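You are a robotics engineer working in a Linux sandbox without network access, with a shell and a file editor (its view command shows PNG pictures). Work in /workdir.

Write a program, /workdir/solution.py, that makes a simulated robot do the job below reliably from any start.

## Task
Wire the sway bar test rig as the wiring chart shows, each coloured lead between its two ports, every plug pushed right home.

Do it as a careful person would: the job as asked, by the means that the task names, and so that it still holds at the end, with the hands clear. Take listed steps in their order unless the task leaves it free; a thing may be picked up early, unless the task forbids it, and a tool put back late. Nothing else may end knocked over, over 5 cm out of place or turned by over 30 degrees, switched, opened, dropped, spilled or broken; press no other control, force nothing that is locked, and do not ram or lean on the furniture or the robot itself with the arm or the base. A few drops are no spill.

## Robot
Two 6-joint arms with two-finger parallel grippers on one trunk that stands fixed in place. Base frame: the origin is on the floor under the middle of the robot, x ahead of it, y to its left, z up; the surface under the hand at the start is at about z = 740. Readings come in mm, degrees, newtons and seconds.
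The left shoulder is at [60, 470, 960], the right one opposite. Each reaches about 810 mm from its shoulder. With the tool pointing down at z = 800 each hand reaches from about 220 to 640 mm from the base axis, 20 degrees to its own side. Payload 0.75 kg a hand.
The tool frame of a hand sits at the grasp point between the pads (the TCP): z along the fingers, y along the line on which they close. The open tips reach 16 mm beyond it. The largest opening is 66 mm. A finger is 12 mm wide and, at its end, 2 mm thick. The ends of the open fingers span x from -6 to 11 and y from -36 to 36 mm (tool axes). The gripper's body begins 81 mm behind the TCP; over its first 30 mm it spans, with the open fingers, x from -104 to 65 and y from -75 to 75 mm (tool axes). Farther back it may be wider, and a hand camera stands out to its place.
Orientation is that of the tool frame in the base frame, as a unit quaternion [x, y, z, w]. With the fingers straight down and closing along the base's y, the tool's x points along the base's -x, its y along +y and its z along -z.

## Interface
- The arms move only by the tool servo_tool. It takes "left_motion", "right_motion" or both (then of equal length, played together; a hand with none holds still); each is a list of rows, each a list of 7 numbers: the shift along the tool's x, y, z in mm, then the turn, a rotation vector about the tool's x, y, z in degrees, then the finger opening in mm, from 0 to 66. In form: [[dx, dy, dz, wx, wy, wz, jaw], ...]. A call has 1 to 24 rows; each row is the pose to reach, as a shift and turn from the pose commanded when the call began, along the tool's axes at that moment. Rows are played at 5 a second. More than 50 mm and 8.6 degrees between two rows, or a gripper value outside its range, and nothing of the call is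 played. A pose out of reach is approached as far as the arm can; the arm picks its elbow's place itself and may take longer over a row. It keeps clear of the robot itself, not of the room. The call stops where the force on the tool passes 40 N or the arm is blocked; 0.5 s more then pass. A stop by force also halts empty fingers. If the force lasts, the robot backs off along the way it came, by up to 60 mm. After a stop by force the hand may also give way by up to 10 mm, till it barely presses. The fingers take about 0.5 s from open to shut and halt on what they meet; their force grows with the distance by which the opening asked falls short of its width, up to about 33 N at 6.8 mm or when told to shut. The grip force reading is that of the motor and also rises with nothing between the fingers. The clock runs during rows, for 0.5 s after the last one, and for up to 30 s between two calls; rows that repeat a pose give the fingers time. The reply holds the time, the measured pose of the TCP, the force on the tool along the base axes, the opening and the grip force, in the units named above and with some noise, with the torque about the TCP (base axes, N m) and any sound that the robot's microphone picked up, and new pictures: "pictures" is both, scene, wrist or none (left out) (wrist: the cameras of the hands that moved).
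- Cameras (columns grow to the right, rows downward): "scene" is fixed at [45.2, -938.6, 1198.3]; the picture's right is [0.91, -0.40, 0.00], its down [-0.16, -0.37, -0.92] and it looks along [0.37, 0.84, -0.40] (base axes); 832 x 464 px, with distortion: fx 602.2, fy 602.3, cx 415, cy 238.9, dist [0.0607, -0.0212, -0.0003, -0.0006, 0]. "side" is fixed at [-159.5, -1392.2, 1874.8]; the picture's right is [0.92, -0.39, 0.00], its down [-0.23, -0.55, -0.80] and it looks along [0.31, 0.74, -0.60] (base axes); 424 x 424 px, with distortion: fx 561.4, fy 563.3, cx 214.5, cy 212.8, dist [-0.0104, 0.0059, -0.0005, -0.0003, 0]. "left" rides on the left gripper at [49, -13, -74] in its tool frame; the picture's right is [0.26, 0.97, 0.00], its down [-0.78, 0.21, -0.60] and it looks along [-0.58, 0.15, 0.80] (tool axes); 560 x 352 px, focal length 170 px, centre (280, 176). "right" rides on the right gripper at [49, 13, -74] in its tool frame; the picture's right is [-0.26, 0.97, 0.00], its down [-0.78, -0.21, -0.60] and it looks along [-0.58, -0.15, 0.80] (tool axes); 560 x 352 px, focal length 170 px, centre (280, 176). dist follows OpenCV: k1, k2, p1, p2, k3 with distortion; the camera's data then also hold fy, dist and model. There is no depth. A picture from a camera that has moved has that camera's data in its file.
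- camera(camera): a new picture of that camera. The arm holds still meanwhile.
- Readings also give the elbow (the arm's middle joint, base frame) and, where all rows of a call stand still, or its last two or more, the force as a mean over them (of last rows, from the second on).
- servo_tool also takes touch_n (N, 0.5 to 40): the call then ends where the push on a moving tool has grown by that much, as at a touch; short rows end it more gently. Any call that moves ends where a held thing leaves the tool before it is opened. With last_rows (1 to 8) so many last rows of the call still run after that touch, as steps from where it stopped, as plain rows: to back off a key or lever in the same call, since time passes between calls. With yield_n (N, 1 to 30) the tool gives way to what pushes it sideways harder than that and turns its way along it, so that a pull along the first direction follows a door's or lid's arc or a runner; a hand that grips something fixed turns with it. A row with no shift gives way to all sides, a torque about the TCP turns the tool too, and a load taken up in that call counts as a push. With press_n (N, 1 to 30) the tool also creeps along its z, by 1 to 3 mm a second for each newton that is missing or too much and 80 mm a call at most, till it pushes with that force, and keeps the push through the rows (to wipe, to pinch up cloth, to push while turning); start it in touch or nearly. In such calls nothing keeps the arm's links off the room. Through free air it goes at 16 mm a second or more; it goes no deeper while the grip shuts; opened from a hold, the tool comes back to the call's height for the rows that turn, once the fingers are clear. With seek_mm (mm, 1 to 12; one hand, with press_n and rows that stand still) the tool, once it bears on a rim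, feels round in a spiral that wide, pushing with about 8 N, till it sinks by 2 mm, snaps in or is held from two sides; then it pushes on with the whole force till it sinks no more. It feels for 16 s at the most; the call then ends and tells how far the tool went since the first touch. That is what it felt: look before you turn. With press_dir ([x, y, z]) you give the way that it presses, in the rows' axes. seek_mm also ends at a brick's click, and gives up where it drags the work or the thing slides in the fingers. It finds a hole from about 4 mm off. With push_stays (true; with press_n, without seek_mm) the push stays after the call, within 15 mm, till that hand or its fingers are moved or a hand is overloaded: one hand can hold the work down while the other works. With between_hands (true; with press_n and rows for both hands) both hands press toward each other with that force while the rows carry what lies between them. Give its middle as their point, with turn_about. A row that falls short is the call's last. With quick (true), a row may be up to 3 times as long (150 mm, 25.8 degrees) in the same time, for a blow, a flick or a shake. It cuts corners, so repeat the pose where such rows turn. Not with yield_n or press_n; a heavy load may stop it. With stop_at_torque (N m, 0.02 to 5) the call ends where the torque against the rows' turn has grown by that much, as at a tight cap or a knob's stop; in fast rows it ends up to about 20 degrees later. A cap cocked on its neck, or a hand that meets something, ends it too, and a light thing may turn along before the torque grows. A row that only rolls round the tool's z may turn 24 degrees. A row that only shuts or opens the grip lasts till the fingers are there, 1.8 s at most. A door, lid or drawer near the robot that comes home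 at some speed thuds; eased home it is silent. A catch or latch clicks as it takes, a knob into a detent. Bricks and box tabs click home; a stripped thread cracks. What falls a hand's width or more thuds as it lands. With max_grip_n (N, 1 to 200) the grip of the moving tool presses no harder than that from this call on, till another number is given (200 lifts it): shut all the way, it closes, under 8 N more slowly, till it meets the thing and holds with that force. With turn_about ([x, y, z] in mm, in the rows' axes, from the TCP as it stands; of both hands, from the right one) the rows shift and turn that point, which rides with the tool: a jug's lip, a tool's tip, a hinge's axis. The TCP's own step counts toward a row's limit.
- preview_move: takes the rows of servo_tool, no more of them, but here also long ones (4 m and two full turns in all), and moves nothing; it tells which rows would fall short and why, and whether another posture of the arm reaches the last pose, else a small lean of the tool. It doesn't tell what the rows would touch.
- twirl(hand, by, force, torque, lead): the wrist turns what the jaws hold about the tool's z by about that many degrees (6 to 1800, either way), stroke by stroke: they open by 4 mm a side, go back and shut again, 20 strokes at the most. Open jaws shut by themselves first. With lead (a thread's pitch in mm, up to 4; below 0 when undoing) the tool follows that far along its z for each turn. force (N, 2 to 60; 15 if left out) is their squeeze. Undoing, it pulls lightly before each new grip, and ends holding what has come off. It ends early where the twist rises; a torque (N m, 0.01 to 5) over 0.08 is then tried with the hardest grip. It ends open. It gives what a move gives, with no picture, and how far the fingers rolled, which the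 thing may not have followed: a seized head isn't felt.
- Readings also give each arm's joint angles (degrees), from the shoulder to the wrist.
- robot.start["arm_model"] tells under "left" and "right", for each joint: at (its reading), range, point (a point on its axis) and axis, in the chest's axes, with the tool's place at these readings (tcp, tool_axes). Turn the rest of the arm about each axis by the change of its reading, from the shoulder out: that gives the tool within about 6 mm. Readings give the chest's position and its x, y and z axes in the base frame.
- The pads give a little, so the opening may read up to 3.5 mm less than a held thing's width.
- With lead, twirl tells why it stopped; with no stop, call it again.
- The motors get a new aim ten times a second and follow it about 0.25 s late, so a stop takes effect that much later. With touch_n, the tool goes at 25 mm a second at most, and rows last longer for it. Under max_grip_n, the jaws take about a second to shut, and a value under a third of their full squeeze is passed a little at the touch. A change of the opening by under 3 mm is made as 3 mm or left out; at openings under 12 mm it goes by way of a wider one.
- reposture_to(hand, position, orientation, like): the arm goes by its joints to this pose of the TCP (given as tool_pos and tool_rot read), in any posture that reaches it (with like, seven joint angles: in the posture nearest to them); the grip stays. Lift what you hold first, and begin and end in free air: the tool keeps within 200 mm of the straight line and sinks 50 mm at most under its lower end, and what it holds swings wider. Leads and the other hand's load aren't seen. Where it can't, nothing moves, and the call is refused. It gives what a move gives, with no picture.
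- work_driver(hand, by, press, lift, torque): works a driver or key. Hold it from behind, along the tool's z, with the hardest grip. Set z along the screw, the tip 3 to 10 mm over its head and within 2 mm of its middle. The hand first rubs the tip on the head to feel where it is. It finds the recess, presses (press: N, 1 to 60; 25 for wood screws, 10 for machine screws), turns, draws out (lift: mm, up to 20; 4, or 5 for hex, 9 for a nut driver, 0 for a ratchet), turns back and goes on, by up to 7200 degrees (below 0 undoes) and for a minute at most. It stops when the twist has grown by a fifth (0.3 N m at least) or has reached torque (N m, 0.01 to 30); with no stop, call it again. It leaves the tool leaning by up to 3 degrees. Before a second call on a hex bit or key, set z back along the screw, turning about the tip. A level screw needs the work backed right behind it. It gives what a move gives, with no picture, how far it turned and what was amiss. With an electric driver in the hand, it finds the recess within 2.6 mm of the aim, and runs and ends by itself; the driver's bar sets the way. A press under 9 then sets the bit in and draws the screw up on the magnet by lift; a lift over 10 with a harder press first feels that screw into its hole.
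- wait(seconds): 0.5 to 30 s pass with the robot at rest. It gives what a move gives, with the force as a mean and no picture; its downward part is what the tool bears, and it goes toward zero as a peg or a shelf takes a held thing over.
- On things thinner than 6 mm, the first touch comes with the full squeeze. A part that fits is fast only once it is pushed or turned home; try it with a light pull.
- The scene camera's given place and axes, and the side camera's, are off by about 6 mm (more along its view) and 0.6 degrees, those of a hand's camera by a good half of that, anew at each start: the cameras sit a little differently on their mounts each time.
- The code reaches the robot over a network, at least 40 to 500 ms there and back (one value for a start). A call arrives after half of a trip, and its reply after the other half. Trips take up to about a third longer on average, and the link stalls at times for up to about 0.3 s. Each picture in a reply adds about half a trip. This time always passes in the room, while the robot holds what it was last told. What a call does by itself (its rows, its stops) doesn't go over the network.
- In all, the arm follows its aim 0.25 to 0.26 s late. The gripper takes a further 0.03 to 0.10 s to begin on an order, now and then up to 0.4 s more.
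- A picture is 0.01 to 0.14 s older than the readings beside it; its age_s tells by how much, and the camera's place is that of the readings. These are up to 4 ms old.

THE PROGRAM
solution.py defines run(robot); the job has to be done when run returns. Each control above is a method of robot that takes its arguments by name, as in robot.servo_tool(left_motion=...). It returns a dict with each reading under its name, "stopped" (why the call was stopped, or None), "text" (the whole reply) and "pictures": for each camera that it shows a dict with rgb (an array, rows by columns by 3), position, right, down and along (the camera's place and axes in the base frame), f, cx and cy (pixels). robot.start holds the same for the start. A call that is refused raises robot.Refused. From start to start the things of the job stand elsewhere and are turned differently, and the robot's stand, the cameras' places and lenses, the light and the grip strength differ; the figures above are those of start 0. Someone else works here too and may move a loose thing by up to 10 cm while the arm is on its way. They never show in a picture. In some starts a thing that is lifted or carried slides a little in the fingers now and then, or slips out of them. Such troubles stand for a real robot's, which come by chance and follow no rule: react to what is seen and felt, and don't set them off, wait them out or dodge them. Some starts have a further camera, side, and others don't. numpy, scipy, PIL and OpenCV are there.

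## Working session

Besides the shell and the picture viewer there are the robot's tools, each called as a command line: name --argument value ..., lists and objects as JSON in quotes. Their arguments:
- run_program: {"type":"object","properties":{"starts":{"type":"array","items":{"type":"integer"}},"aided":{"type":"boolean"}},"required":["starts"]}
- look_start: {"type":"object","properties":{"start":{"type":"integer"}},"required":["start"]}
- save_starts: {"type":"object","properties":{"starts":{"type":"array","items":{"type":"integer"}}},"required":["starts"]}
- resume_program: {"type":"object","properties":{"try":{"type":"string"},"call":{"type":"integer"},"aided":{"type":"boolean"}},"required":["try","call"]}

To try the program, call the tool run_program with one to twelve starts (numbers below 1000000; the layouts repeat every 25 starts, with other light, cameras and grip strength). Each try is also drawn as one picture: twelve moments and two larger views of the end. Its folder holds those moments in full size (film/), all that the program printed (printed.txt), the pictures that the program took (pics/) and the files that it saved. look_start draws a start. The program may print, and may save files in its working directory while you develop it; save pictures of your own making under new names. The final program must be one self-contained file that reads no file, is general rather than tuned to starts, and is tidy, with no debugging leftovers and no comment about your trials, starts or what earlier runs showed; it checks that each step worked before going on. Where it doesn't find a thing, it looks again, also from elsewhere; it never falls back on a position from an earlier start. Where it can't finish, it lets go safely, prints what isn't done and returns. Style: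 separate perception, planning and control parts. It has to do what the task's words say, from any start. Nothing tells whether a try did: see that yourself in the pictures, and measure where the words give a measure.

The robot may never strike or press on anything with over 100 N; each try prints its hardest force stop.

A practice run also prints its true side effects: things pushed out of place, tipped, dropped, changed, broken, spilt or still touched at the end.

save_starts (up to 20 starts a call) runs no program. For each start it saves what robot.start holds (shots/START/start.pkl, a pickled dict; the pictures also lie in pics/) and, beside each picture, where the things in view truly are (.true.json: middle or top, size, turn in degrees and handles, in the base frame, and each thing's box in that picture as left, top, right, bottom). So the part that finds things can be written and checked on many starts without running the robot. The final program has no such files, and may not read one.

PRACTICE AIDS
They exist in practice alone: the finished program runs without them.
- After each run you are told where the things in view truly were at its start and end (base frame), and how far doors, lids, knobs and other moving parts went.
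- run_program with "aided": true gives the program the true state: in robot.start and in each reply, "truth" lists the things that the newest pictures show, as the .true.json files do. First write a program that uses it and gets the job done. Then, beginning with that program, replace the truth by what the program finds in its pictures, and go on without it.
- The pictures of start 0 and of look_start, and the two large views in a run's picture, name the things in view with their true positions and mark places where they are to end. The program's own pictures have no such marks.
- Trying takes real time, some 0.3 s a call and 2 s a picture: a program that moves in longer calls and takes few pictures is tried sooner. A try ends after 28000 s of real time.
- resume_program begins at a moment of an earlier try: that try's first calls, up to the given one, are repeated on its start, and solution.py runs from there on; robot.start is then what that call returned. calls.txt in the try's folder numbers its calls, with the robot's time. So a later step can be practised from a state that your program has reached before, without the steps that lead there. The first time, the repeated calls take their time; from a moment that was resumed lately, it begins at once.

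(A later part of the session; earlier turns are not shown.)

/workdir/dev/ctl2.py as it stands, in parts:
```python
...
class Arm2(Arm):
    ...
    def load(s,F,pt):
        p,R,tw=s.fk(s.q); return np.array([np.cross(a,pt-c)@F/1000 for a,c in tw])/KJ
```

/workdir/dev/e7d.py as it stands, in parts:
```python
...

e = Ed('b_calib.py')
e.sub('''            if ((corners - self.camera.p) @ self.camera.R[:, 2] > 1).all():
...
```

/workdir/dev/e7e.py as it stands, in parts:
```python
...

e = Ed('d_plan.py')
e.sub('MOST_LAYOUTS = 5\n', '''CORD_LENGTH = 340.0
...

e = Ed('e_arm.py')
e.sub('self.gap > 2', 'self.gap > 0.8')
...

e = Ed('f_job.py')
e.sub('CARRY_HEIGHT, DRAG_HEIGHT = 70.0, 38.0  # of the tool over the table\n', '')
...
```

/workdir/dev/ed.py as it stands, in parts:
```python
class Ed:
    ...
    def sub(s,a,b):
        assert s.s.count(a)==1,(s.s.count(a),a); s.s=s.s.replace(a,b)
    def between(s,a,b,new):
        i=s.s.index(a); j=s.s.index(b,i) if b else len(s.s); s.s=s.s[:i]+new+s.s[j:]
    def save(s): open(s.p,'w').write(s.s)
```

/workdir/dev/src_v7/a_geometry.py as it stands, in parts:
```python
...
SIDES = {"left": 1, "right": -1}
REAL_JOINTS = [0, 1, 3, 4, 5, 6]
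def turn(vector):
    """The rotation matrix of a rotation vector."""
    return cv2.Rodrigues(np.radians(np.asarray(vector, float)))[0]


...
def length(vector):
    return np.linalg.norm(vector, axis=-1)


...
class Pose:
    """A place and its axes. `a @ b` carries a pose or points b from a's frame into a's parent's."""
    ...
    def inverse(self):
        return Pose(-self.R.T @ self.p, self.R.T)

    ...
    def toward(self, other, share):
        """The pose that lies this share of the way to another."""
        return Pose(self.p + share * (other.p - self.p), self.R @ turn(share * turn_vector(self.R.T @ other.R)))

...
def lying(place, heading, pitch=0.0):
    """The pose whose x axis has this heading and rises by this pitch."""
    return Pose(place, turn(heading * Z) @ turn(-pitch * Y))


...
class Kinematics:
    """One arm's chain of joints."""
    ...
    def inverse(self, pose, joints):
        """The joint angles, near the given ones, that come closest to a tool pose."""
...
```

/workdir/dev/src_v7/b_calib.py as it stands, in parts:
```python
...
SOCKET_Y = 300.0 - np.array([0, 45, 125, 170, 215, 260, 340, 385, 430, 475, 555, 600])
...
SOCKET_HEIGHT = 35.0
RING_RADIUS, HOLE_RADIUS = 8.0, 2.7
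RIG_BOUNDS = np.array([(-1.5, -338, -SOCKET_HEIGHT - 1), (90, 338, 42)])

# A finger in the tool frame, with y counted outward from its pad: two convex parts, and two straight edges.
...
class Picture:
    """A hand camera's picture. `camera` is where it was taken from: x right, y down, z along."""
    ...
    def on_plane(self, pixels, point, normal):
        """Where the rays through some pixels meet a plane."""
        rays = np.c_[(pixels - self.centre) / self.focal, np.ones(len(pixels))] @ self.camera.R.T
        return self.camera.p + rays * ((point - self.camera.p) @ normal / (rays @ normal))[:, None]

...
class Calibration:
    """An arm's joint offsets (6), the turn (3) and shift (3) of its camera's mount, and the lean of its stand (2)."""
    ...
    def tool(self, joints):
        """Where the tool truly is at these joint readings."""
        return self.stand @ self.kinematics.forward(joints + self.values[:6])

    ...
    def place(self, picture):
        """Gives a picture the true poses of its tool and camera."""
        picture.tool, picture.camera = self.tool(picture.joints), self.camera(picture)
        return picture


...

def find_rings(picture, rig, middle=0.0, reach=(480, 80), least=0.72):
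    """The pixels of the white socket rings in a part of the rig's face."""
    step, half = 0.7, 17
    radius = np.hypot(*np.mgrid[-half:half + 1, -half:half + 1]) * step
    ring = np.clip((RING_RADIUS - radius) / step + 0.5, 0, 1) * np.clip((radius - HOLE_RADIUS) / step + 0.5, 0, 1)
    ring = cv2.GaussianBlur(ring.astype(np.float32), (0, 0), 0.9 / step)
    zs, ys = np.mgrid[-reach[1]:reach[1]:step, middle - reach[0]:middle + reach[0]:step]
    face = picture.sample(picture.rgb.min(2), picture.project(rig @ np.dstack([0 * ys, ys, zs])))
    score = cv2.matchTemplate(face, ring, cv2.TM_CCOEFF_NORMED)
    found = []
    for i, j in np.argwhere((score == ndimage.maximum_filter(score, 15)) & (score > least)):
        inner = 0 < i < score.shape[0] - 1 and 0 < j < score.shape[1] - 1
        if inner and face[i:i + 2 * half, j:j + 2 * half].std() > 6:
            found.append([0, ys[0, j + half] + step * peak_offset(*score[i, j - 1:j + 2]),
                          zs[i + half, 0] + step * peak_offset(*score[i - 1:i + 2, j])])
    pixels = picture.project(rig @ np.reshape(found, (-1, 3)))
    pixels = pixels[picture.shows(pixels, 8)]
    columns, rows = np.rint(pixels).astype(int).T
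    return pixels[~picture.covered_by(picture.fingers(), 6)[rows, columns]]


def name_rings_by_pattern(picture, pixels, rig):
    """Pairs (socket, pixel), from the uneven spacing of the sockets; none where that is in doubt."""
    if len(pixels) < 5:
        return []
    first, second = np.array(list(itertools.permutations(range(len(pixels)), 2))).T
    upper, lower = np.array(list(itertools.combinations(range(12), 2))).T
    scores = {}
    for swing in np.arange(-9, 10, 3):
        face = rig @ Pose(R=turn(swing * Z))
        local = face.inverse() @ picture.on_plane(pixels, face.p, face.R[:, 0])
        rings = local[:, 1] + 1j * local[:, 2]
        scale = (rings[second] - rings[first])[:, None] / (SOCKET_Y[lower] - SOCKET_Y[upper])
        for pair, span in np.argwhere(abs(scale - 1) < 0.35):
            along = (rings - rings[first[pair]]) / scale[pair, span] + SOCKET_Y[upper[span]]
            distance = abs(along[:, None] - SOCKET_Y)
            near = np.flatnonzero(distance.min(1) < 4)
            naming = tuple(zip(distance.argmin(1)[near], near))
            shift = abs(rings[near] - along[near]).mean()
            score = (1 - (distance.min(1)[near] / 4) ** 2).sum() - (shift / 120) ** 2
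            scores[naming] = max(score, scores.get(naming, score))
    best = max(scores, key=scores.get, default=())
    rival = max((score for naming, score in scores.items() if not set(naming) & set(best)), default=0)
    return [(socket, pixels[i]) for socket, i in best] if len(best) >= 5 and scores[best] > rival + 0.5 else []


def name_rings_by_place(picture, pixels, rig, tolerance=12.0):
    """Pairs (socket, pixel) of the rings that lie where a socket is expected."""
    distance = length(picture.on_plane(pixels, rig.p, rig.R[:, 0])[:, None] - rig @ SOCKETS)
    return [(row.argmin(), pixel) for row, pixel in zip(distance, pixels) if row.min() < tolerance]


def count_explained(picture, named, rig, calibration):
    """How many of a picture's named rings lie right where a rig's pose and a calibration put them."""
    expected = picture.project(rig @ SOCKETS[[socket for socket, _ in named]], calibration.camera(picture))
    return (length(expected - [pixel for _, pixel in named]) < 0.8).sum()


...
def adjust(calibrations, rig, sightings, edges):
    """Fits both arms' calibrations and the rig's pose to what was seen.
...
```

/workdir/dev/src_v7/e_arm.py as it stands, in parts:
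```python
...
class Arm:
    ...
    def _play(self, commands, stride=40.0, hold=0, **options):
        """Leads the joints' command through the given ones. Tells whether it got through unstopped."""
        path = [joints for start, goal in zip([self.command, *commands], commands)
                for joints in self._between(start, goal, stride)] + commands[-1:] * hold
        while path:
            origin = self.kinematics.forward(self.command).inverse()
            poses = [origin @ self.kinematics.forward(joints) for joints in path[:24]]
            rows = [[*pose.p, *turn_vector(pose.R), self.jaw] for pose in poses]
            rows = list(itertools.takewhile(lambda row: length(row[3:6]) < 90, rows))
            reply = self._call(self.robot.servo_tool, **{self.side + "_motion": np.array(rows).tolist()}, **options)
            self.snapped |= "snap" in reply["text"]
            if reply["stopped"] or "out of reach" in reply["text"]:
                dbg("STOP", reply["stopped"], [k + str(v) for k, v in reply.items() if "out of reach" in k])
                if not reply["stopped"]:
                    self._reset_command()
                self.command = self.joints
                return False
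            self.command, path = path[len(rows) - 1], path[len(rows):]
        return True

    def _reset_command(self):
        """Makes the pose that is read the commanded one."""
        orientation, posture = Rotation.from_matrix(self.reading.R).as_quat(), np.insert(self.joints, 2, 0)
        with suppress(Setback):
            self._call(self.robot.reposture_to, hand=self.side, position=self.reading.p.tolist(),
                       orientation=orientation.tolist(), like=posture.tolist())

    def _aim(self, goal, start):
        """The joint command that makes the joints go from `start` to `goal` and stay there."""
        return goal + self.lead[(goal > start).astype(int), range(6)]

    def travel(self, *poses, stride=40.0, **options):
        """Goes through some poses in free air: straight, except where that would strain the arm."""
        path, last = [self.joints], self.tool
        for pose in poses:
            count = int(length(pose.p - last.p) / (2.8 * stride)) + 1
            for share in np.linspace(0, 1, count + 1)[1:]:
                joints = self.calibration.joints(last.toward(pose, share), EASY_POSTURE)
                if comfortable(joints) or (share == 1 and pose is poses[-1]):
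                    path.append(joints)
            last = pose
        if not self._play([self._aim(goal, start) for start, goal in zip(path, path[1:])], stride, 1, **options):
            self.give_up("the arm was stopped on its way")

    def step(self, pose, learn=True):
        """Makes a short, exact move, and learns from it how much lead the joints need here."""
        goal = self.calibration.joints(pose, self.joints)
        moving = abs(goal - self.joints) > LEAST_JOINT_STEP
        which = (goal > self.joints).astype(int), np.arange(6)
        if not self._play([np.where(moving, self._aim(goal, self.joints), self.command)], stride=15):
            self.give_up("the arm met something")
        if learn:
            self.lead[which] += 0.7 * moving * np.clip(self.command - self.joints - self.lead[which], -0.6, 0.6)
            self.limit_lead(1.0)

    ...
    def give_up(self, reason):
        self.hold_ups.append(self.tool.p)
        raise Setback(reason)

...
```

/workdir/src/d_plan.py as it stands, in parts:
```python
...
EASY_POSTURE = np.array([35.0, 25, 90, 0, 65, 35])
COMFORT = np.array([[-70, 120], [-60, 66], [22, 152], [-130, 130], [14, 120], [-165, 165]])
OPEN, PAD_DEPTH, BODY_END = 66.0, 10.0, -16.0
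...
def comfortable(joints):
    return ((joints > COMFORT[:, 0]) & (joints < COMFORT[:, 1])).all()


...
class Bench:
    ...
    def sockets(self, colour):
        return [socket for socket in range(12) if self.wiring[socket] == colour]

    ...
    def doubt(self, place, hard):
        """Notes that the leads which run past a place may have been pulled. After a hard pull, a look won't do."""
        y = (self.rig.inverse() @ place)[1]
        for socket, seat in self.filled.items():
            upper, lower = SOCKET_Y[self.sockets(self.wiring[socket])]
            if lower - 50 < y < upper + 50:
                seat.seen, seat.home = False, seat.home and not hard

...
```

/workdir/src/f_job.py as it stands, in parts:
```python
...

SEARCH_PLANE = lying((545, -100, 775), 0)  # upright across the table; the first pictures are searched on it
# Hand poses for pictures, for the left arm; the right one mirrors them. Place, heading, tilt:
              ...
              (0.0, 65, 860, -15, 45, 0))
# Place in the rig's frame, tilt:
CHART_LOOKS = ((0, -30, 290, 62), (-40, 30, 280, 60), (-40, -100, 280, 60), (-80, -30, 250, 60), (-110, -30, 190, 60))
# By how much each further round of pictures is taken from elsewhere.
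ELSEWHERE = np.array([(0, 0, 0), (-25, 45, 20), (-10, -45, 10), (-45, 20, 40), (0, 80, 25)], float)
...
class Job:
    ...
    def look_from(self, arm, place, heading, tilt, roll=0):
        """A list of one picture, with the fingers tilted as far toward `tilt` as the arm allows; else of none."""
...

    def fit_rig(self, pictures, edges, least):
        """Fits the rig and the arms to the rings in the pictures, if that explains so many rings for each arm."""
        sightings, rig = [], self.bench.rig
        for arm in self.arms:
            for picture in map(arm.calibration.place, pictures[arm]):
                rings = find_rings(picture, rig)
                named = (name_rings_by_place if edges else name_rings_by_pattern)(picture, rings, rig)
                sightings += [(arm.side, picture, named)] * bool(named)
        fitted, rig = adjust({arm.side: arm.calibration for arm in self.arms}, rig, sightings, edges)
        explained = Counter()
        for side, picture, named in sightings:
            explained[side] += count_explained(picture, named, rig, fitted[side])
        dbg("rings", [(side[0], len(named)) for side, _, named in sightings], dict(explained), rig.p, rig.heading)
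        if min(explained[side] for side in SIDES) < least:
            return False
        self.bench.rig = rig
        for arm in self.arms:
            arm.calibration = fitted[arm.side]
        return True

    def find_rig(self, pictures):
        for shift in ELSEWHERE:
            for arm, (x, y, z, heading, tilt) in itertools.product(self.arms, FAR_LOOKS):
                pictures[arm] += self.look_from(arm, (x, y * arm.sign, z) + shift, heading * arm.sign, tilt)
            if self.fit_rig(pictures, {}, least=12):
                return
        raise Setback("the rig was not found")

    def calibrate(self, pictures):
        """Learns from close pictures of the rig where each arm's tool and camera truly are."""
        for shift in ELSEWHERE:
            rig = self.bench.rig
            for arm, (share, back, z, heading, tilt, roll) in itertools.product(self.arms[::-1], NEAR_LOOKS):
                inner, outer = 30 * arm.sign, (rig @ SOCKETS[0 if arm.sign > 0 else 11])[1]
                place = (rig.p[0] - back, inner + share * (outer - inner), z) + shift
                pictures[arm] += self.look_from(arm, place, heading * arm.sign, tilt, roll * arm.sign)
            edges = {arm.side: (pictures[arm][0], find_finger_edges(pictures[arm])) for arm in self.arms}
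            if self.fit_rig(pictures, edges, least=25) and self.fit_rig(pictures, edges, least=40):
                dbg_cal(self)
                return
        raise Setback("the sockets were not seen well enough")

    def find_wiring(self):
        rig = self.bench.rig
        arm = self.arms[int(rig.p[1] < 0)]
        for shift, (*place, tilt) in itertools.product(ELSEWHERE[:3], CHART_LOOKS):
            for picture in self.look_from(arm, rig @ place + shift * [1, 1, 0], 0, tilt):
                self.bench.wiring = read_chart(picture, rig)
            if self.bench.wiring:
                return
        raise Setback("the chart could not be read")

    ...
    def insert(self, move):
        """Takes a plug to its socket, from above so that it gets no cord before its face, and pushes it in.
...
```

```bash
cd /workdir/dev; python3 - <<'P'
from ed import Ed
e=Ed('b_calib.py')
e.sub('def find_rings(picture, rig, middle=0.0, reach=(480, 80), least=0.72):','def find_rings(picture, rig, middle=0.0, reach=(560, 80), least=0.72):')
e.between('def name_rings_by_pattern(','def name_rings_by_place(','''def match_pattern(picture, pixels, rig):
    """The ways to name some rings that suit the uneven spacing of the sockets.

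    Each is a tuple of pairs (socket, ring), and has a score and the shift (y + iz) of the rig that it implies.
    """
    matches = {}
    if len(pixels) < 5:
        return matches
    first, second = np.array(list(itertools.permutations(range(len(pixels)), 2))).T
    upper, lower = np.array(list(itertools.combinations(range(12), 2))).T
    for swing in np.arange(-9, 10, 3):
        face = rig @ Pose(R=turn(swing * Z))
        local = face.inverse() @ picture.on_plane(pixels, face.p, face.R[:, 0])
        rings = local[:, 1] + 1j * local[:, 2]
        scale = (rings[second] - rings[first])[:, None] / (SOCKET_Y[lower] - SOCKET_Y[upper])
        for pair, span in np.argwhere(abs(scale - 1) < 0.35):
            along = (rings - rings[first[pair]]) / scale[pair, span] + SOCKET_Y[upper[span]]
            distance = abs(along[:, None] - SOCKET_Y)
            near = np.flatnonzero(distance.min(1) < 4)
            naming = tuple(zip(distance.argmin(1)[near], near))
            shifts = rings[near] - along[near]
            score = (1 - (distance.min(1)[near] / 4) ** 2).sum() - shifts.var() / PATTERN_PLAY ** 2
            if naming not in matches or score > matches[naming][0]:
                matches[naming] = score, shifts.mean()
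    return matches


def locate_rig(pictures, plane):
    """A plane, shifted along itself to about where the rig stands; None where that is in doubt.

    A part of the sockets' pattern repeats, so all the pictures have a vote.
    """
    ys = np.arange(-300, 301, 10.0)
    votes = np.zeros(len(ys))
    for picture in pictures:
        matches = match_pattern(picture, find_rings(picture, plane), plane).values()
        votes += np.max([0 * ys] + [score - abs((shift - ys) / PATTERN_PLAY) ** 2 for score, shift in matches], axis=0)
    best = ys[votes.argmax()]
    dbg("located", best, votes.max(), votes[abs(ys - best) > 150].max())
    return plane @ Pose(best * Y) if votes.max() > votes[abs(ys - best) > 150].max() + 1.5 else None


def name_rings_by_pattern(picture, pixels, rig):
    """Pairs (socket, pixel), for a rig whose place is roughly known; none where that leaves a doubt."""
    scores = {naming: score - abs(shift / PATTERN_PLAY) ** 2
              for naming, (score, shift) in match_pattern(picture, pixels, rig).items()}
    best = max(scores, key=scores.get, default=())
    rival = max((score for naming, score in scores.items() if not set(naming) & set(best)), default=0)
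    return [(socket, pixels[i]) for socket, i in best] if len(best) >= 5 and scores[best] > rival + 0.5 else []


''')
e.sub('''RING_RADIUS, HOLE_RADIUS = 8.0, 2.7
''','''RING_RADIUS, HOLE_RADIUS = 8.0, 2.7
PATTERN_PLAY = 120.0  # about how far from its place the row of rings may show before the arms are calibrated
''')
e.save()
e=Ed('d_plan.py')
e.sub('[22, 152]','[32, 152]')
e.save()
e=Ed('e_arm.py')
e.sub('''                if not reply["stopped"]:
                    self._reset_command()
                self.command = self.joints
                return False
''','''                self.command = self.joints
                if not reply["stopped"]:
                    self._reset_command()
                return False
''')
e.sub('''        orientation, posture = Rotation.from_matrix(self.reading.R).as_quat(), np.insert(self.joints, 2, 0)
''','''        self.command = self.joints
        orientation, posture = Rotation.from_matrix(self.reading.R).as_quat(), np.insert(self.joints, 2, 0)
''')
e.between('    def travel(self','    def step(self','''    def _follow(self, poses, stride, **options):
        """Goes through some poses: straight, except where that would strain the arm."""
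        path, last = [self.joints], self.tool
        for pose in poses:
            count = int(length(pose.p - last.p) / (2.8 * stride)) + 1
            for share in np.linspace(0, 1, count + 1)[1:]:
                joints = self.calibration.joints(last.toward(pose, share), EASY_POSTURE)
                if comfortable(joints) or (share == 1 and pose is poses[-1]):
                    path.append(joints)
            last = pose
        if not self._play([self._aim(goal, start) for start, goal in zip(path, path[1:])], stride, 1, **options):
            self.give_up("the arm was stopped on its way")

    def travel(self, *poses, stride=40.0, **options):
        """Goes through some poses in free air.

        An empty hand that ends far off is sent once more from a fresh command: the robot may have shifted the old one.
        """
        self._follow(poses, stride, **options)
        dbg_off(self, poses[-1])
        if not self.holds and length(self.tool.p - poses[-1].p) > 14:
            self._reset_command()
            self._follow(poses[-1:], stride, **options)
            dbg("  RESET", self.tool.p - poses[-1].p)

''')
e.save()
e=Ed('f_job.py')
e.sub('SEARCH_PLANE = lying((545, -100, 775), 0)','SEARCH_PLANE = lying((545, 0, 775), 0)')
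e.sub('''    def fit_rig(self, pictures, edges, least):
        """Fits the rig and the arms to the rings in the pictures, if that explains so many rings for each arm."""
        sightings, rig = [], self.bench.rig
''','''    def fit_rig(self, rig, pictures, edges, least):
        """Fits the rig and the arms to the rings in the pictures, if that explains so many rings for each arm."""
        sightings = []
''')
e.sub('''            if self.fit_rig(pictures, {}, least=12):
''','''            rig = locate_rig(itertools.chain(*pictures.values()), SEARCH_PLANE)
            if rig and self.fit_rig(rig, pictures, {}, least=12):
''')
e.sub('''            if self.fit_rig(pictures, edges, least=25) and self.fit_rig(pictures, edges, least=40):
''','''            if all(self.fit_rig(self.bench.rig, pictures, edges, least) for least in (25, 40)):
''')
e.sub('''# Place in the rig's frame, tilt:
CHART_LOOKS = ((0, -30, 290, 62), (-40, 30, 280, 60), (-40, -100, 280, 60), (-80, -30, 250, 60), (-110, -30, 190, 60))''','''# Place in the rig's frame, tilt:
CHART_LOOKS = ((0, 30, 290, 62), (-40, -30, 280, 60), (-40, 100, 280, 60), (-80, 30, 250, 60), (-110, 30, 190, 60))''')
e.sub('''        for shift, (*place, tilt) in itertools.product(ELSEWHERE[:3], CHART_LOOKS):
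            for picture in self.look_from(arm, rig @ place + shift * [1, 1, 0], 0, tilt):
''','''        for shift, (x, y, z, tilt) in itertools.product(ELSEWHERE[:3], CHART_LOOKS):
            for picture in self.look_from(arm, rig @ (x, y * arm.sign, z) + shift * [1, 1, 0], 0, tilt):
''')
e.save()
open('../src/dbg.py','a').write('''def dbg_off(arm, pose):
    if not arm.holds and length(arm.tool.p - pose.p) > 9: dbg("  off", arm.side[0], arm.tool.p - pose.p)
''')
P
cat > t20.py <<'P'
from lib import *
def dbg(*a): print('   ',*a) if a[0]=='located' else None
for d in ['/workdir/runs/033_start22','/workdir/runs/033_start17']+sorted(glob.glob('/workdir/runs/030*'))+sorted(glob.glob('/workdir/runs/029*')):
    log=pickle.load(open(d+'/log.pkl','rb')); st=log[0][2]
    files=[f for f in sorted(glob.glob(d+'/pics/*.png'),key=lambda f:int(os.path.basename(f).split('_')[0])) if '/000_' not in f]
    kin={s:Kinematics(st['arm_model'][s],Pose(st['chest position'])) for s in SIDES}; cal={s:Calibration(kin[s]) for s in SIDES}; P=[]
    for name,kw,r in log[1:]:
        for s,data in r['pictures'].items():
            if len(P)>=6: break
            f=files.pop(0); tool=Pose(r[s+'_tool_pos'],Rotation.from_quat(r[s+'_tool_rot']).as_matrix()); q=kin[s].inverse(tool,np.array(r[s+'_joint angles'])[REAL_JOINTS])
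            p=cal[s].place(Picture(dict(data,rgb=cv2.imread(f)[:,:,::-1]),tool,q,r[s+'_finger_gap'])); p.side=s; P.append(p)
    t=time.time(); print(d[-12:],end=''); rig=locate_rig(P,SEARCH_PLANE); t1=time.time()-t
    if rig is None: continue
    S=[(p.side,p,name_rings_by_pattern(p,find_rings(p,rig),rig)) for p in P]; n=[len(s[2]) for s in S]; S=[s for s in S if s[2]]
    f,r2=adjust(cal,rig,S,{}); print('      ',n,[count_explained(p,nm,r2,f[s]) for s,p,nm in S],r2.p.round(),round(r2.heading,1),round(t1,1))
P
python3 t20.py | paste - - | cut -c1-200
```

```text
/033_start22       [10, 10, 11, 9, 9, 12] [np.int64(10), np.int64(10), np.int64(11), np.int64(9), np.int64(9), np.int64(12)] [537. 107. 775.] 1.0 1.7	/033_start17       [7, 8, 12, 12, 12, 10] [np.int6
030_start150       [8, 9, 9, 9, 10, 9] [np.int64(8), np.int64(9), np.int64(9), np.int64(9), np.int64(10), np.int64(9)] [545. -93. 775.] 0.9 1.5	030_start152       [9, 9, 9, 12, 12, 10] [np.int64(9), n
030_start153       [9, 8, 9, 12, 12, 10] [np.int64(9), np.int64(8), np.int64(9), np.int64(12), np.int64(12), np.int64(10)] [ 542. -101.  774.] -0.2 1.6	030_start154       [8, 9, 8, 12, 12, 10] [np.int
030_start155       [8, 8, 10, 8, 9, 10] [np.int64(8), np.int64(8), np.int64(10), np.int64(8), np.int64(9), np.int64(10)] [ 542. -106.  775.] -0.5 1.3	030_start156       [9, 8, 12, 10, 10, 8] [np.int64
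030_start157       [7, 7, 10, 12, 12, 10] [np.int64(7), np.int64(7), np.int64(10), np.int64(12), np.int64(12), np.int64(10)] [ 541. -105.  775.] -0.4 1.7	030_start158       [8, 8, 8, 12, 12, 10] [np.i
030_start159       [9, 9, 12, 11, 10, 11] [np.int64(9), np.int64(9), np.int64(12), np.int64(11), np.int64(10), np.int64(11)] [ 539. -104.  774.] -0.8 1.9	030_start160       [10, 10, 12, 9, 10, 8] [np.
030_start161       [10, 10, 12, 12, 12, 11] [np.int64(10), np.int64(10), np.int64(12), np.int64(12), np.int64(12), np.int64(11)] [ 548. -103.  775.] -0.7 1.7	030_start176       [8, 10, 12, 8, 8, 8] [n
029_start125       [8, 9, 8, 11, 11, 10] [np.int64(8), np.int64(9), np.int64(8), np.int64(11), np.int64(11), np.int64(10)] [541. -96. 775.] 0.5 2.0	029_start127       [9, 9, 9, 12, 12, 10] [np.int64(9
029_start128       [9, 8, 9, 12, 12, 10] [np.int64(9), np.int64(8), np.int64(9), np.int64(12), np.int64(12), np.int64(10)] [ 539. -102.  774.] -0.1 1.7	029_start129       [9, 8, 9, 12, 12, 10] [np.int
029_start130       [8, 8, 10, 9, 9, 10] [np.int64(8), np.int64(8), np.int64(10), np.int64(9), np.int64(9), np.int64(10)] [ 543. -108.  775.] -0.4 1.5	029_start131       [8, 9, 12, 10, 10, 8] [np.int64
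029_start132       [9, 9, 12, 11, 11, 10] [np.int64(9), np.int64(9), np.int64(12), np.int64(11), np.int64(11), np.int64(10)] [ 541. -105.  775.] -0.5 1.9	029_start133       [8, 9, 8, 12, 12, 10] [np.i
029_start134       [9, 10, 12, 10, 10, 11] [np.int64(9), np.int64(10), np.int64(12), np.int64(10), np.int64(10), np.int64(11)] [ 536. -103.  775.] -0.9 1.8	029_start135       [10, 10, 12, 8, 10, 8] [n
029_start136       [10, 10, 12, 12, 12, 11] [np.int64(10), np.int64(10), np.int64(12), np.int64(12), np.int64(12), np.int64(11)] [ 542. -104.  775.] -0.6 1.8	029_start151       [9, 10, 12, 8, 8, 8] [n
```

```bash
cd /workdir; ls; ls src dev | head -100; wc -l src/*; cat build.sh
```

```text
build.sh
dev
pics
runs
shots
solution.py
src
start0
dev:
b2.sh
b3.sh
brief.py
cal0.py
cal1.py
cand_021_start57.pkl
cand_021_start61.pkl
cand_022_start101.pkl
cand_022_start77.pkl
cand_022_start80.pkl
cand_022_start81.pkl
cand_022_start82.pkl
cand_022_start86.pkl
ch0.py
ch1.py
ch2.py
ch3.py
ch4.py
ch5.py
ch6.py
clean.py
crop.py
ctl0.py
ctl1.py
ctl2.py
design.py
e7a.py
e7b.py
e7c.py
e7d.py
e7e.py
ed.py
edge.py
f0.py
f1.py
final_v7.py
fing0.py
fing1.py
fing2.py
fing3.py
fing4.py
fing5.py
fing6.py
fing7.py
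fing8.py
full.py
lib.py
mkresume.py
mont.py
ov0.py
ov1.py
pics.py
r0.py
rawpics.py
ring0.py
s1.py
s2.py
s3.py
s4.py
show.py
src_v1
src_v2
src_v3
src_v4
src_v5
src_v6
src_v7
st.py
st2.py
st3.py
st4.py
st5.py
stiff.py
t1.py
t10.py
t11.py
t12.py
t13.py
t14.py
t15.py
t16.py
t17.py
t18.py
t19.py
t2.py
t20.py
t3.py
t4.py
t5.py
t6.py
t7.py
t8.py
t9.py
top.py
tt.py
u.py
x_collect.py
x_push.py
  127 src/a_geometry.py
  237 src/b_calib.py
  315 src/c_plugs.py
   63 src/c_wiring.py
  412 src/d_plan.py
   28 src/dbg.py
  296 src/e_arm.py
  446 src/f_job.py
 1924 total
#!/bin/bash
cd /workdir/src; cat [a-f]_*.py dbg.py > ../solution.py; python3 -c "import ast;ast.parse(open('/workdir/solution.py').read())"
```

```bash
cd /workdir; cat src/e_arm.py
```

```text
# ======================================================================================
# Control
# ======================================================================================

JOINT_STIFFNESS = np.array([1.45, 5.5, 4.1, 1.27, 2.4, 0.25])  # N m for each degree
# How far each joint's command has to lead it, going down (first row) and going up, and by how much that may vary.
USUAL_LEAD = np.array([[-0.15, -1.1, -0.45, -0.2, -0.3, -0.2], [0.15, 0.35, 0.45, 0.2, 0.1, 0.2]])
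LEAD_RANGE = np.array([1.2, 0.9, 1.1, 2.0, 1.1, 1.8])
LEAST_JOINT_STEP = np.array([0.02, 0.02, 0.02, 0.15, 0.05, 0.15])
# Where a pin feels for its socket, sideways and upward of where that is expected.
TOUCHES = ((0, 0), (0, 3), (0, -3), (0, 6), (0, -6), (3, 0), (-3, 0), (0, 9))
# Each push has a force, a sideways sway and a rocking angle; a pin that is pushed straight tends to bind.
FIRST_PUSHES = ((5, 6, 0), (8, 0, 3), (10, 0, 3))
FURTHER_PUSHES = ((10, 0, 3), (12, 0, 3), (14, 0, 3), (14, 6, 5), (16, 0, 5), (18, 6, 3), (20, 0, 5), (22, 0, 3),
                  (24, 0, 2))
HOVER = 19.0  # the height from which the tool comes down in short steps
CAUGHT_DEPTH, MOST_DEPTH = 8.0, 22.0  # beyond the second, the fingers are sliding along the plug


class Setback(Exception):
    """A step did not work out; the job looks again and goes on from what it finds."""


class Arm:
    """Moves one tool to true poses, in spite of its soft joints and their friction."""

    def __init__(self, robot, side):
        start = robot.start
        self.robot, self.side, self.sign = robot, side, SIDES[side]
        chest = Pose(start["chest position"], np.transpose(start["chest axes"]))
        self.kinematics = Kinematics(start["arm_model"][side], chest)
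        self.calibration = Calibration(self.kinematics)
        self.lead = USUAL_LEAD.copy()
        self.hold_ups = []  # the places at which the tool was stopped in what should have been free air
        self._read(start)
        self.command, self.jaw, self.snapped = self.joints, OPEN, False

    def _read(self, reply):
        side = self.side
        self.reading = Pose(reply[side + "_tool_pos"], Rotation.from_quat(reply[side + "_tool_rot"]).as_matrix())
        self.joints = self.kinematics.inverse(self.reading, np.array(reply[side + "_joint angles"])[REAL_JOINTS])
        self.gap, self.force = reply[side + "_finger_gap"], np.array(reply[side + "_ft_force"])
        self.pictures = reply.get("pictures")

    @property
    def tool(self):
        return self.calibration.tool(self.joints)

    @property
    def holds(self):
        return self.jaw == 0 and self.gap > 0.4

    def raised(self, height=850.0):
        """The tool's pose, lifted to this height if it is lower."""
        tool = self.tool
        return tool.shifted(max(0, height - tool.p[2]) * Z)

    def _call(self, control, **arguments):
        try:
            reply = control(**arguments)
        except self.robot.Refused as refusal:
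            raise Setback(f"a move was refused ({refusal})") from refusal
        self._read(reply)
        return reply

    def _between(self, start, goal, stride):
        """Joint commands from one to another, in steps that are short enough for a row."""
        for count in itertools.count(int(abs(goal - start).max() / 12) + 1):
            commands = np.linspace(start, goal, count + 1)
            poses = [self.kinematics.forward(joints) for joints in commands]
            steps = [first.inverse() @ second for first, second in zip(poses, poses[1:])]
            if all(length(step.p) < stride and length(turn_vector(step.R)) < 6.5 for step in steps):
                return list(commands[1:])

    def _play(self, commands, stride=40.0, hold=0, **options):
        """Leads the joints' command through the given ones. Tells whether it got through unstopped."""
        path = [joints for start, goal in zip([self.command, *commands], commands)
                for joints in self._between(start, goal, stride)] + commands[-1:] * hold
        while path:
            origin = self.kinematics.forward(self.command).inverse()
            poses = [origin @ self.kinematics.forward(joints) for joints in path[:24]]
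            rows = [[*pose.p, *turn_vector(pose.R), self.jaw] for pose in poses]
            rows = list(itertools.takewhile(lambda row: length(row[3:6]) < 90, rows))
            reply = self._call(self.robot.servo_tool, **{self.side + "_motion": np.array(rows).tolist()}, **options)
            self.snapped |= "snap" in reply["text"]
            if reply["stopped"] or "out of reach" in reply["text"]:
                dbg("STOP", reply["stopped"], [k + str(v) for k, v in reply.items() if "out of reach" in k])
                self.command = self.joints
                if not reply["stopped"]:
                    self._reset_command()
                return False
            self.command, path = path[len(rows) - 1], path[len(rows):]
        return True

    def _reset_command(self):
        """Makes the pose that is read the commanded one."""
        self.command = self.joints
        orientation, posture = Rotation.from_matrix(self.reading.R).as_quat(), np.insert(self.joints, 2, 0)
        with suppress(Setback):
            self._call(self.robot.reposture_to, hand=self.side, position=self.reading.p.tolist(),
                       orientation=orientation.tolist(), like=posture.tolist())

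    def _aim(self, goal, start):
        """The joint command that makes the joints go from `start` to `goal` and stay there."""
        return goal + self.lead[(goal > start).astype(int), range(6)]

    def _follow(self, poses, stride, **options):
        """Goes through some poses: straight, except where that would strain the arm."""
        path, last = [self.joints], self.tool
        for pose in poses:
            count = int(length(pose.p - last.p) / (2.8 * stride)) + 1
            for share in np.linspace(0, 1, count + 1)[1:]:
                joints = self.calibration.joints(last.toward(pose, share), EASY_POSTURE)
                if comfortable(joints) or (share == 1 and pose is poses[-1]):
                    path.append(joints)
            last = pose
        if not self._play([self._aim(goal, start) for start, goal in zip(path, path[1:])], stride, 1, **options):
            self.give_up("the arm was stopped on its way")

    def travel(self, *poses, stride=40.0, **options):
        """Goes through some poses in free air.

        An empty hand that ends far off is sent once more from a fresh command: the robot may have shifted the old one.
        """
        self._follow(poses, stride, **options)
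        dbg_off(self, poses[-1])
        if not self.holds and length(self.tool.p - poses[-1].p) > 14:
            self._reset_command()
            self._follow(poses[-1:], stride, **options)
            dbg("  RESET", self.tool.p - poses[-1].p)

    def step(self, pose, learn=True):
        """Makes a short, exact move, and learns from it how much lead the joints need here."""
        goal = self.calibration.joints(pose, self.joints)
        moving = abs(goal - self.joints) > LEAST_JOINT_STEP
        which = (goal > self.joints).astype(int), np.arange(6)
        if not self._play([np.where(moving, self._aim(goal, self.joints), self.command)], stride=15):
            self.give_up("the arm met something")
        if learn:
            self.lead[which] += 0.7 * moving * np.clip(self.command - self.joints - self.lead[which], -0.6, 0.6)
            self.limit_lead(1.0)

    def limit_lead(self, share):
        self.lead = USUAL_LEAD + np.clip(self.lead - USUAL_LEAD, -share * LEAD_RANGE, share * LEAD_RANGE)

    def give_up(self, reason):
        self.hold_ups.append(self.tool.p)
        raise Setback(reason)

    def push(self, poses, force, place):
        """Goes through some poses against what it touches, with the joints wound up for this force at this place."""
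        goals = [self.calibration.joints(pose, self.joints) for pose in poses]
        ahead = self.calibration.joints(poses[0].shifted(5 * unit(force)), self.joints)
        wind = self._aim(ahead, goals[0]) - ahead + self.kinematics.torques(self.joints, force, place) / JOINT_STIFFNESS
        return self._play([goal + wind for goal in goals], stride=8, hold=2)

    def relax(self):
        self._play([self.joints + self.lead.mean(0)], stride=20)

    def set_jaw(self, opening):
        self.jaw = opening
        self._play([self.command], hold=2)

    def look(self):
        self._play([self.command], pictures="wrist")
        return self.calibration.place(Picture(self.pictures[self.side], self.reading, self.joints, self.gap))


def come_down(arm, tool, up=Z):
    """Brings the tool down to a pose from right over it, as far as it goes without pressing on anything."""
    for _ in range(2):
        if abs((tool.inverse() @ arm.tool).p[1]) > 2.5:
            arm.step(tool.shifted(HOVER * up))
    for height in (9, 3, 0):
        arm.step(tool.shifted(height * up), learn=height > 5)
        if arm.force @ up > 12:
            break


def close_on(arm, grip):
    """Lowers the fingers round a plug or a cord and shuts them."""
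    arm.jaw = grip.opening
    arm.travel(grip.tool.shifted(HOVER * grip.up), stride=20)
    come_down(arm, grip.tool, grip.up)
    dbg("  down err", (grip.tool.inverse() @ arm.tool).p, (arm.tool.p - grip.tool.p)[2])
    if (arm.tool.p - grip.tool.p) @ grip.up > 6:
        raise Setback("the fingers came down on something")
    arm.set_jaw(0)
    dbg("  gap", arm.gap)


def let_go(arm, opening=22.0):
    """Opens the fingers and draws them off what they held."""
    arm.relax()
    arm.set_jaw(opening)
    arm.limit_lead(0.6)
    away = arm.tool @ Pose(-30 * Z)
    arm.travel(away, away.shifted(40 * Z), stride=20)


def held_pose(tool, plug_pose):
    """A plug's pose in the frame of the tool whose fingers have squared it up."""
    held = tool.inverse() @ plug_pose
    along, across = unit(held.R[:, 0] * [1, 0, 1]), np.sign(held.R[1, 1]) * Y
    return Pose(held.p * [1, 0, 1], np.c_[along, across, np.cross(along, across)])


class Insertion:
    """An arm's work at a socket. `entering` is the plug's pose with its pin's tip in the mouth."""

    def __init__(self, arm, entering, held):
        self.arm, self.mouth, self.held = arm, entering @ Pose(PIN_TIP * X), held @ Pose(PIN_TIP * X)
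        self.stopped = arm.snapped = False

    @property
    def tip(self):
        """The pin's tip: its depth, and how far it lies beside and over the socket's axis."""
        return (self.mouth.inverse() @ self.arm.tool @ self.held).p

    def tool_at(self, depth, aside=0.0, pitch=0.0):
        return self.mouth @ Pose((depth, aside, 0), turn(pitch * Y)) @ self.held.inverse()

    def bear(self, force, sway, rock):
        """Bears on the plug along its pin, swaying it and rocking it about its tip."""
        depth = self.tip[0] + np.sign(force)
        poses = [self.tool_at(depth, way * sway, way * rock) for way in (0, 1, 1, -1, -1, 0)]
        self.stopped = not self.arm.push(poses, force * self.mouth.R[:, 0], self.mouth @ (depth * X))
        dbg("  push", force, self.tip, "SNAP" * self.arm.snapped)
        if not self.arm.holds:
            raise Setback("the plug has slipped out of the fingers")

    def line_up(self):
        """Brings the pin's tip right in front of the mouth, then up to it."""
        for _ in range(3):
            self.arm.travel(self.tool_at(-19), stride=15)
            for depth in (-14, -10, -6):
                self.arm.step(self.tool_at(depth), learn=depth > -14)
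            dbg("  lined", self.tip)
            if length(self.tip[1:]) < 1:
                break
        if length(self.tip - [-6, 0, 0]) > 7:
            self.arm.give_up("the plug is held back by its cord")
        for depth in (-3, -1, 1, 3):
            self.arm.step(self.tool_at(depth), learn=False)
            dbg("  creep", depth, self.tip)
            if depth - self.tip[0] > 1.5:
                break

    def enter(self):
        """Feels for the socket till the pin is caught in it."""
        expected = self.mouth
        for aside, up in TOUCHES:
            self.mouth, before = expected @ Pose((0, aside, up)), np.nan
            dbg("  touch", aside, up)
            self.line_up()
            for push in FIRST_PUSHES:
                self.bear(*push)
                depth, off_axis, _ = self.tip
                if depth > CAUGHT_DEPTH and abs(off_axis) > 5:
                    raise Setback("the plug has turned in the fingers")
                if self.arm.snapped or depth > CAUGHT_DEPTH or depth > max(before + 1, CAUGHT_DEPTH - 2):
                    return
                if depth < before + 0.7 and depth < 3:
                    break
                before = depth
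            self.arm.relax()
        raise Setback("the pin did not find the socket")

    def push_home(self, most, deepest=MOST_DEPTH):
        """Pushes ever harder till the plug snaps in, and once more to bed it. Tells whether it snapped."""
        for force, sway, rock in FURTHER_PUSHES:
            if self.arm.snapped:
                self.bear(force, 0, 2)
                break
            if force > most or self.tip[0] > deepest:
                break
            self.bear(force, sway, rock)
            if self.stopped:
                break
        self.arm.relax()
        return self.arm.snapped

    def draw_out(self, most):
        """Pulls with up to so much force. Tells whether the plug came out."""
        start = self.tip[0]
        for force in range(6, most + 1, 3):
            self.bear(-force, 0, 3 * (force > 6))
            if self.stopped or self.tip[0] < start - 9:
                break
        self.arm.relax()
        if self.tip[0] > start - 9:
            return False
        self.arm.travel(self.arm.tool.shifted(-max(0, self.tip[0] + 25) * self.mouth.R[:, 0]), stride=10)
        return True
```

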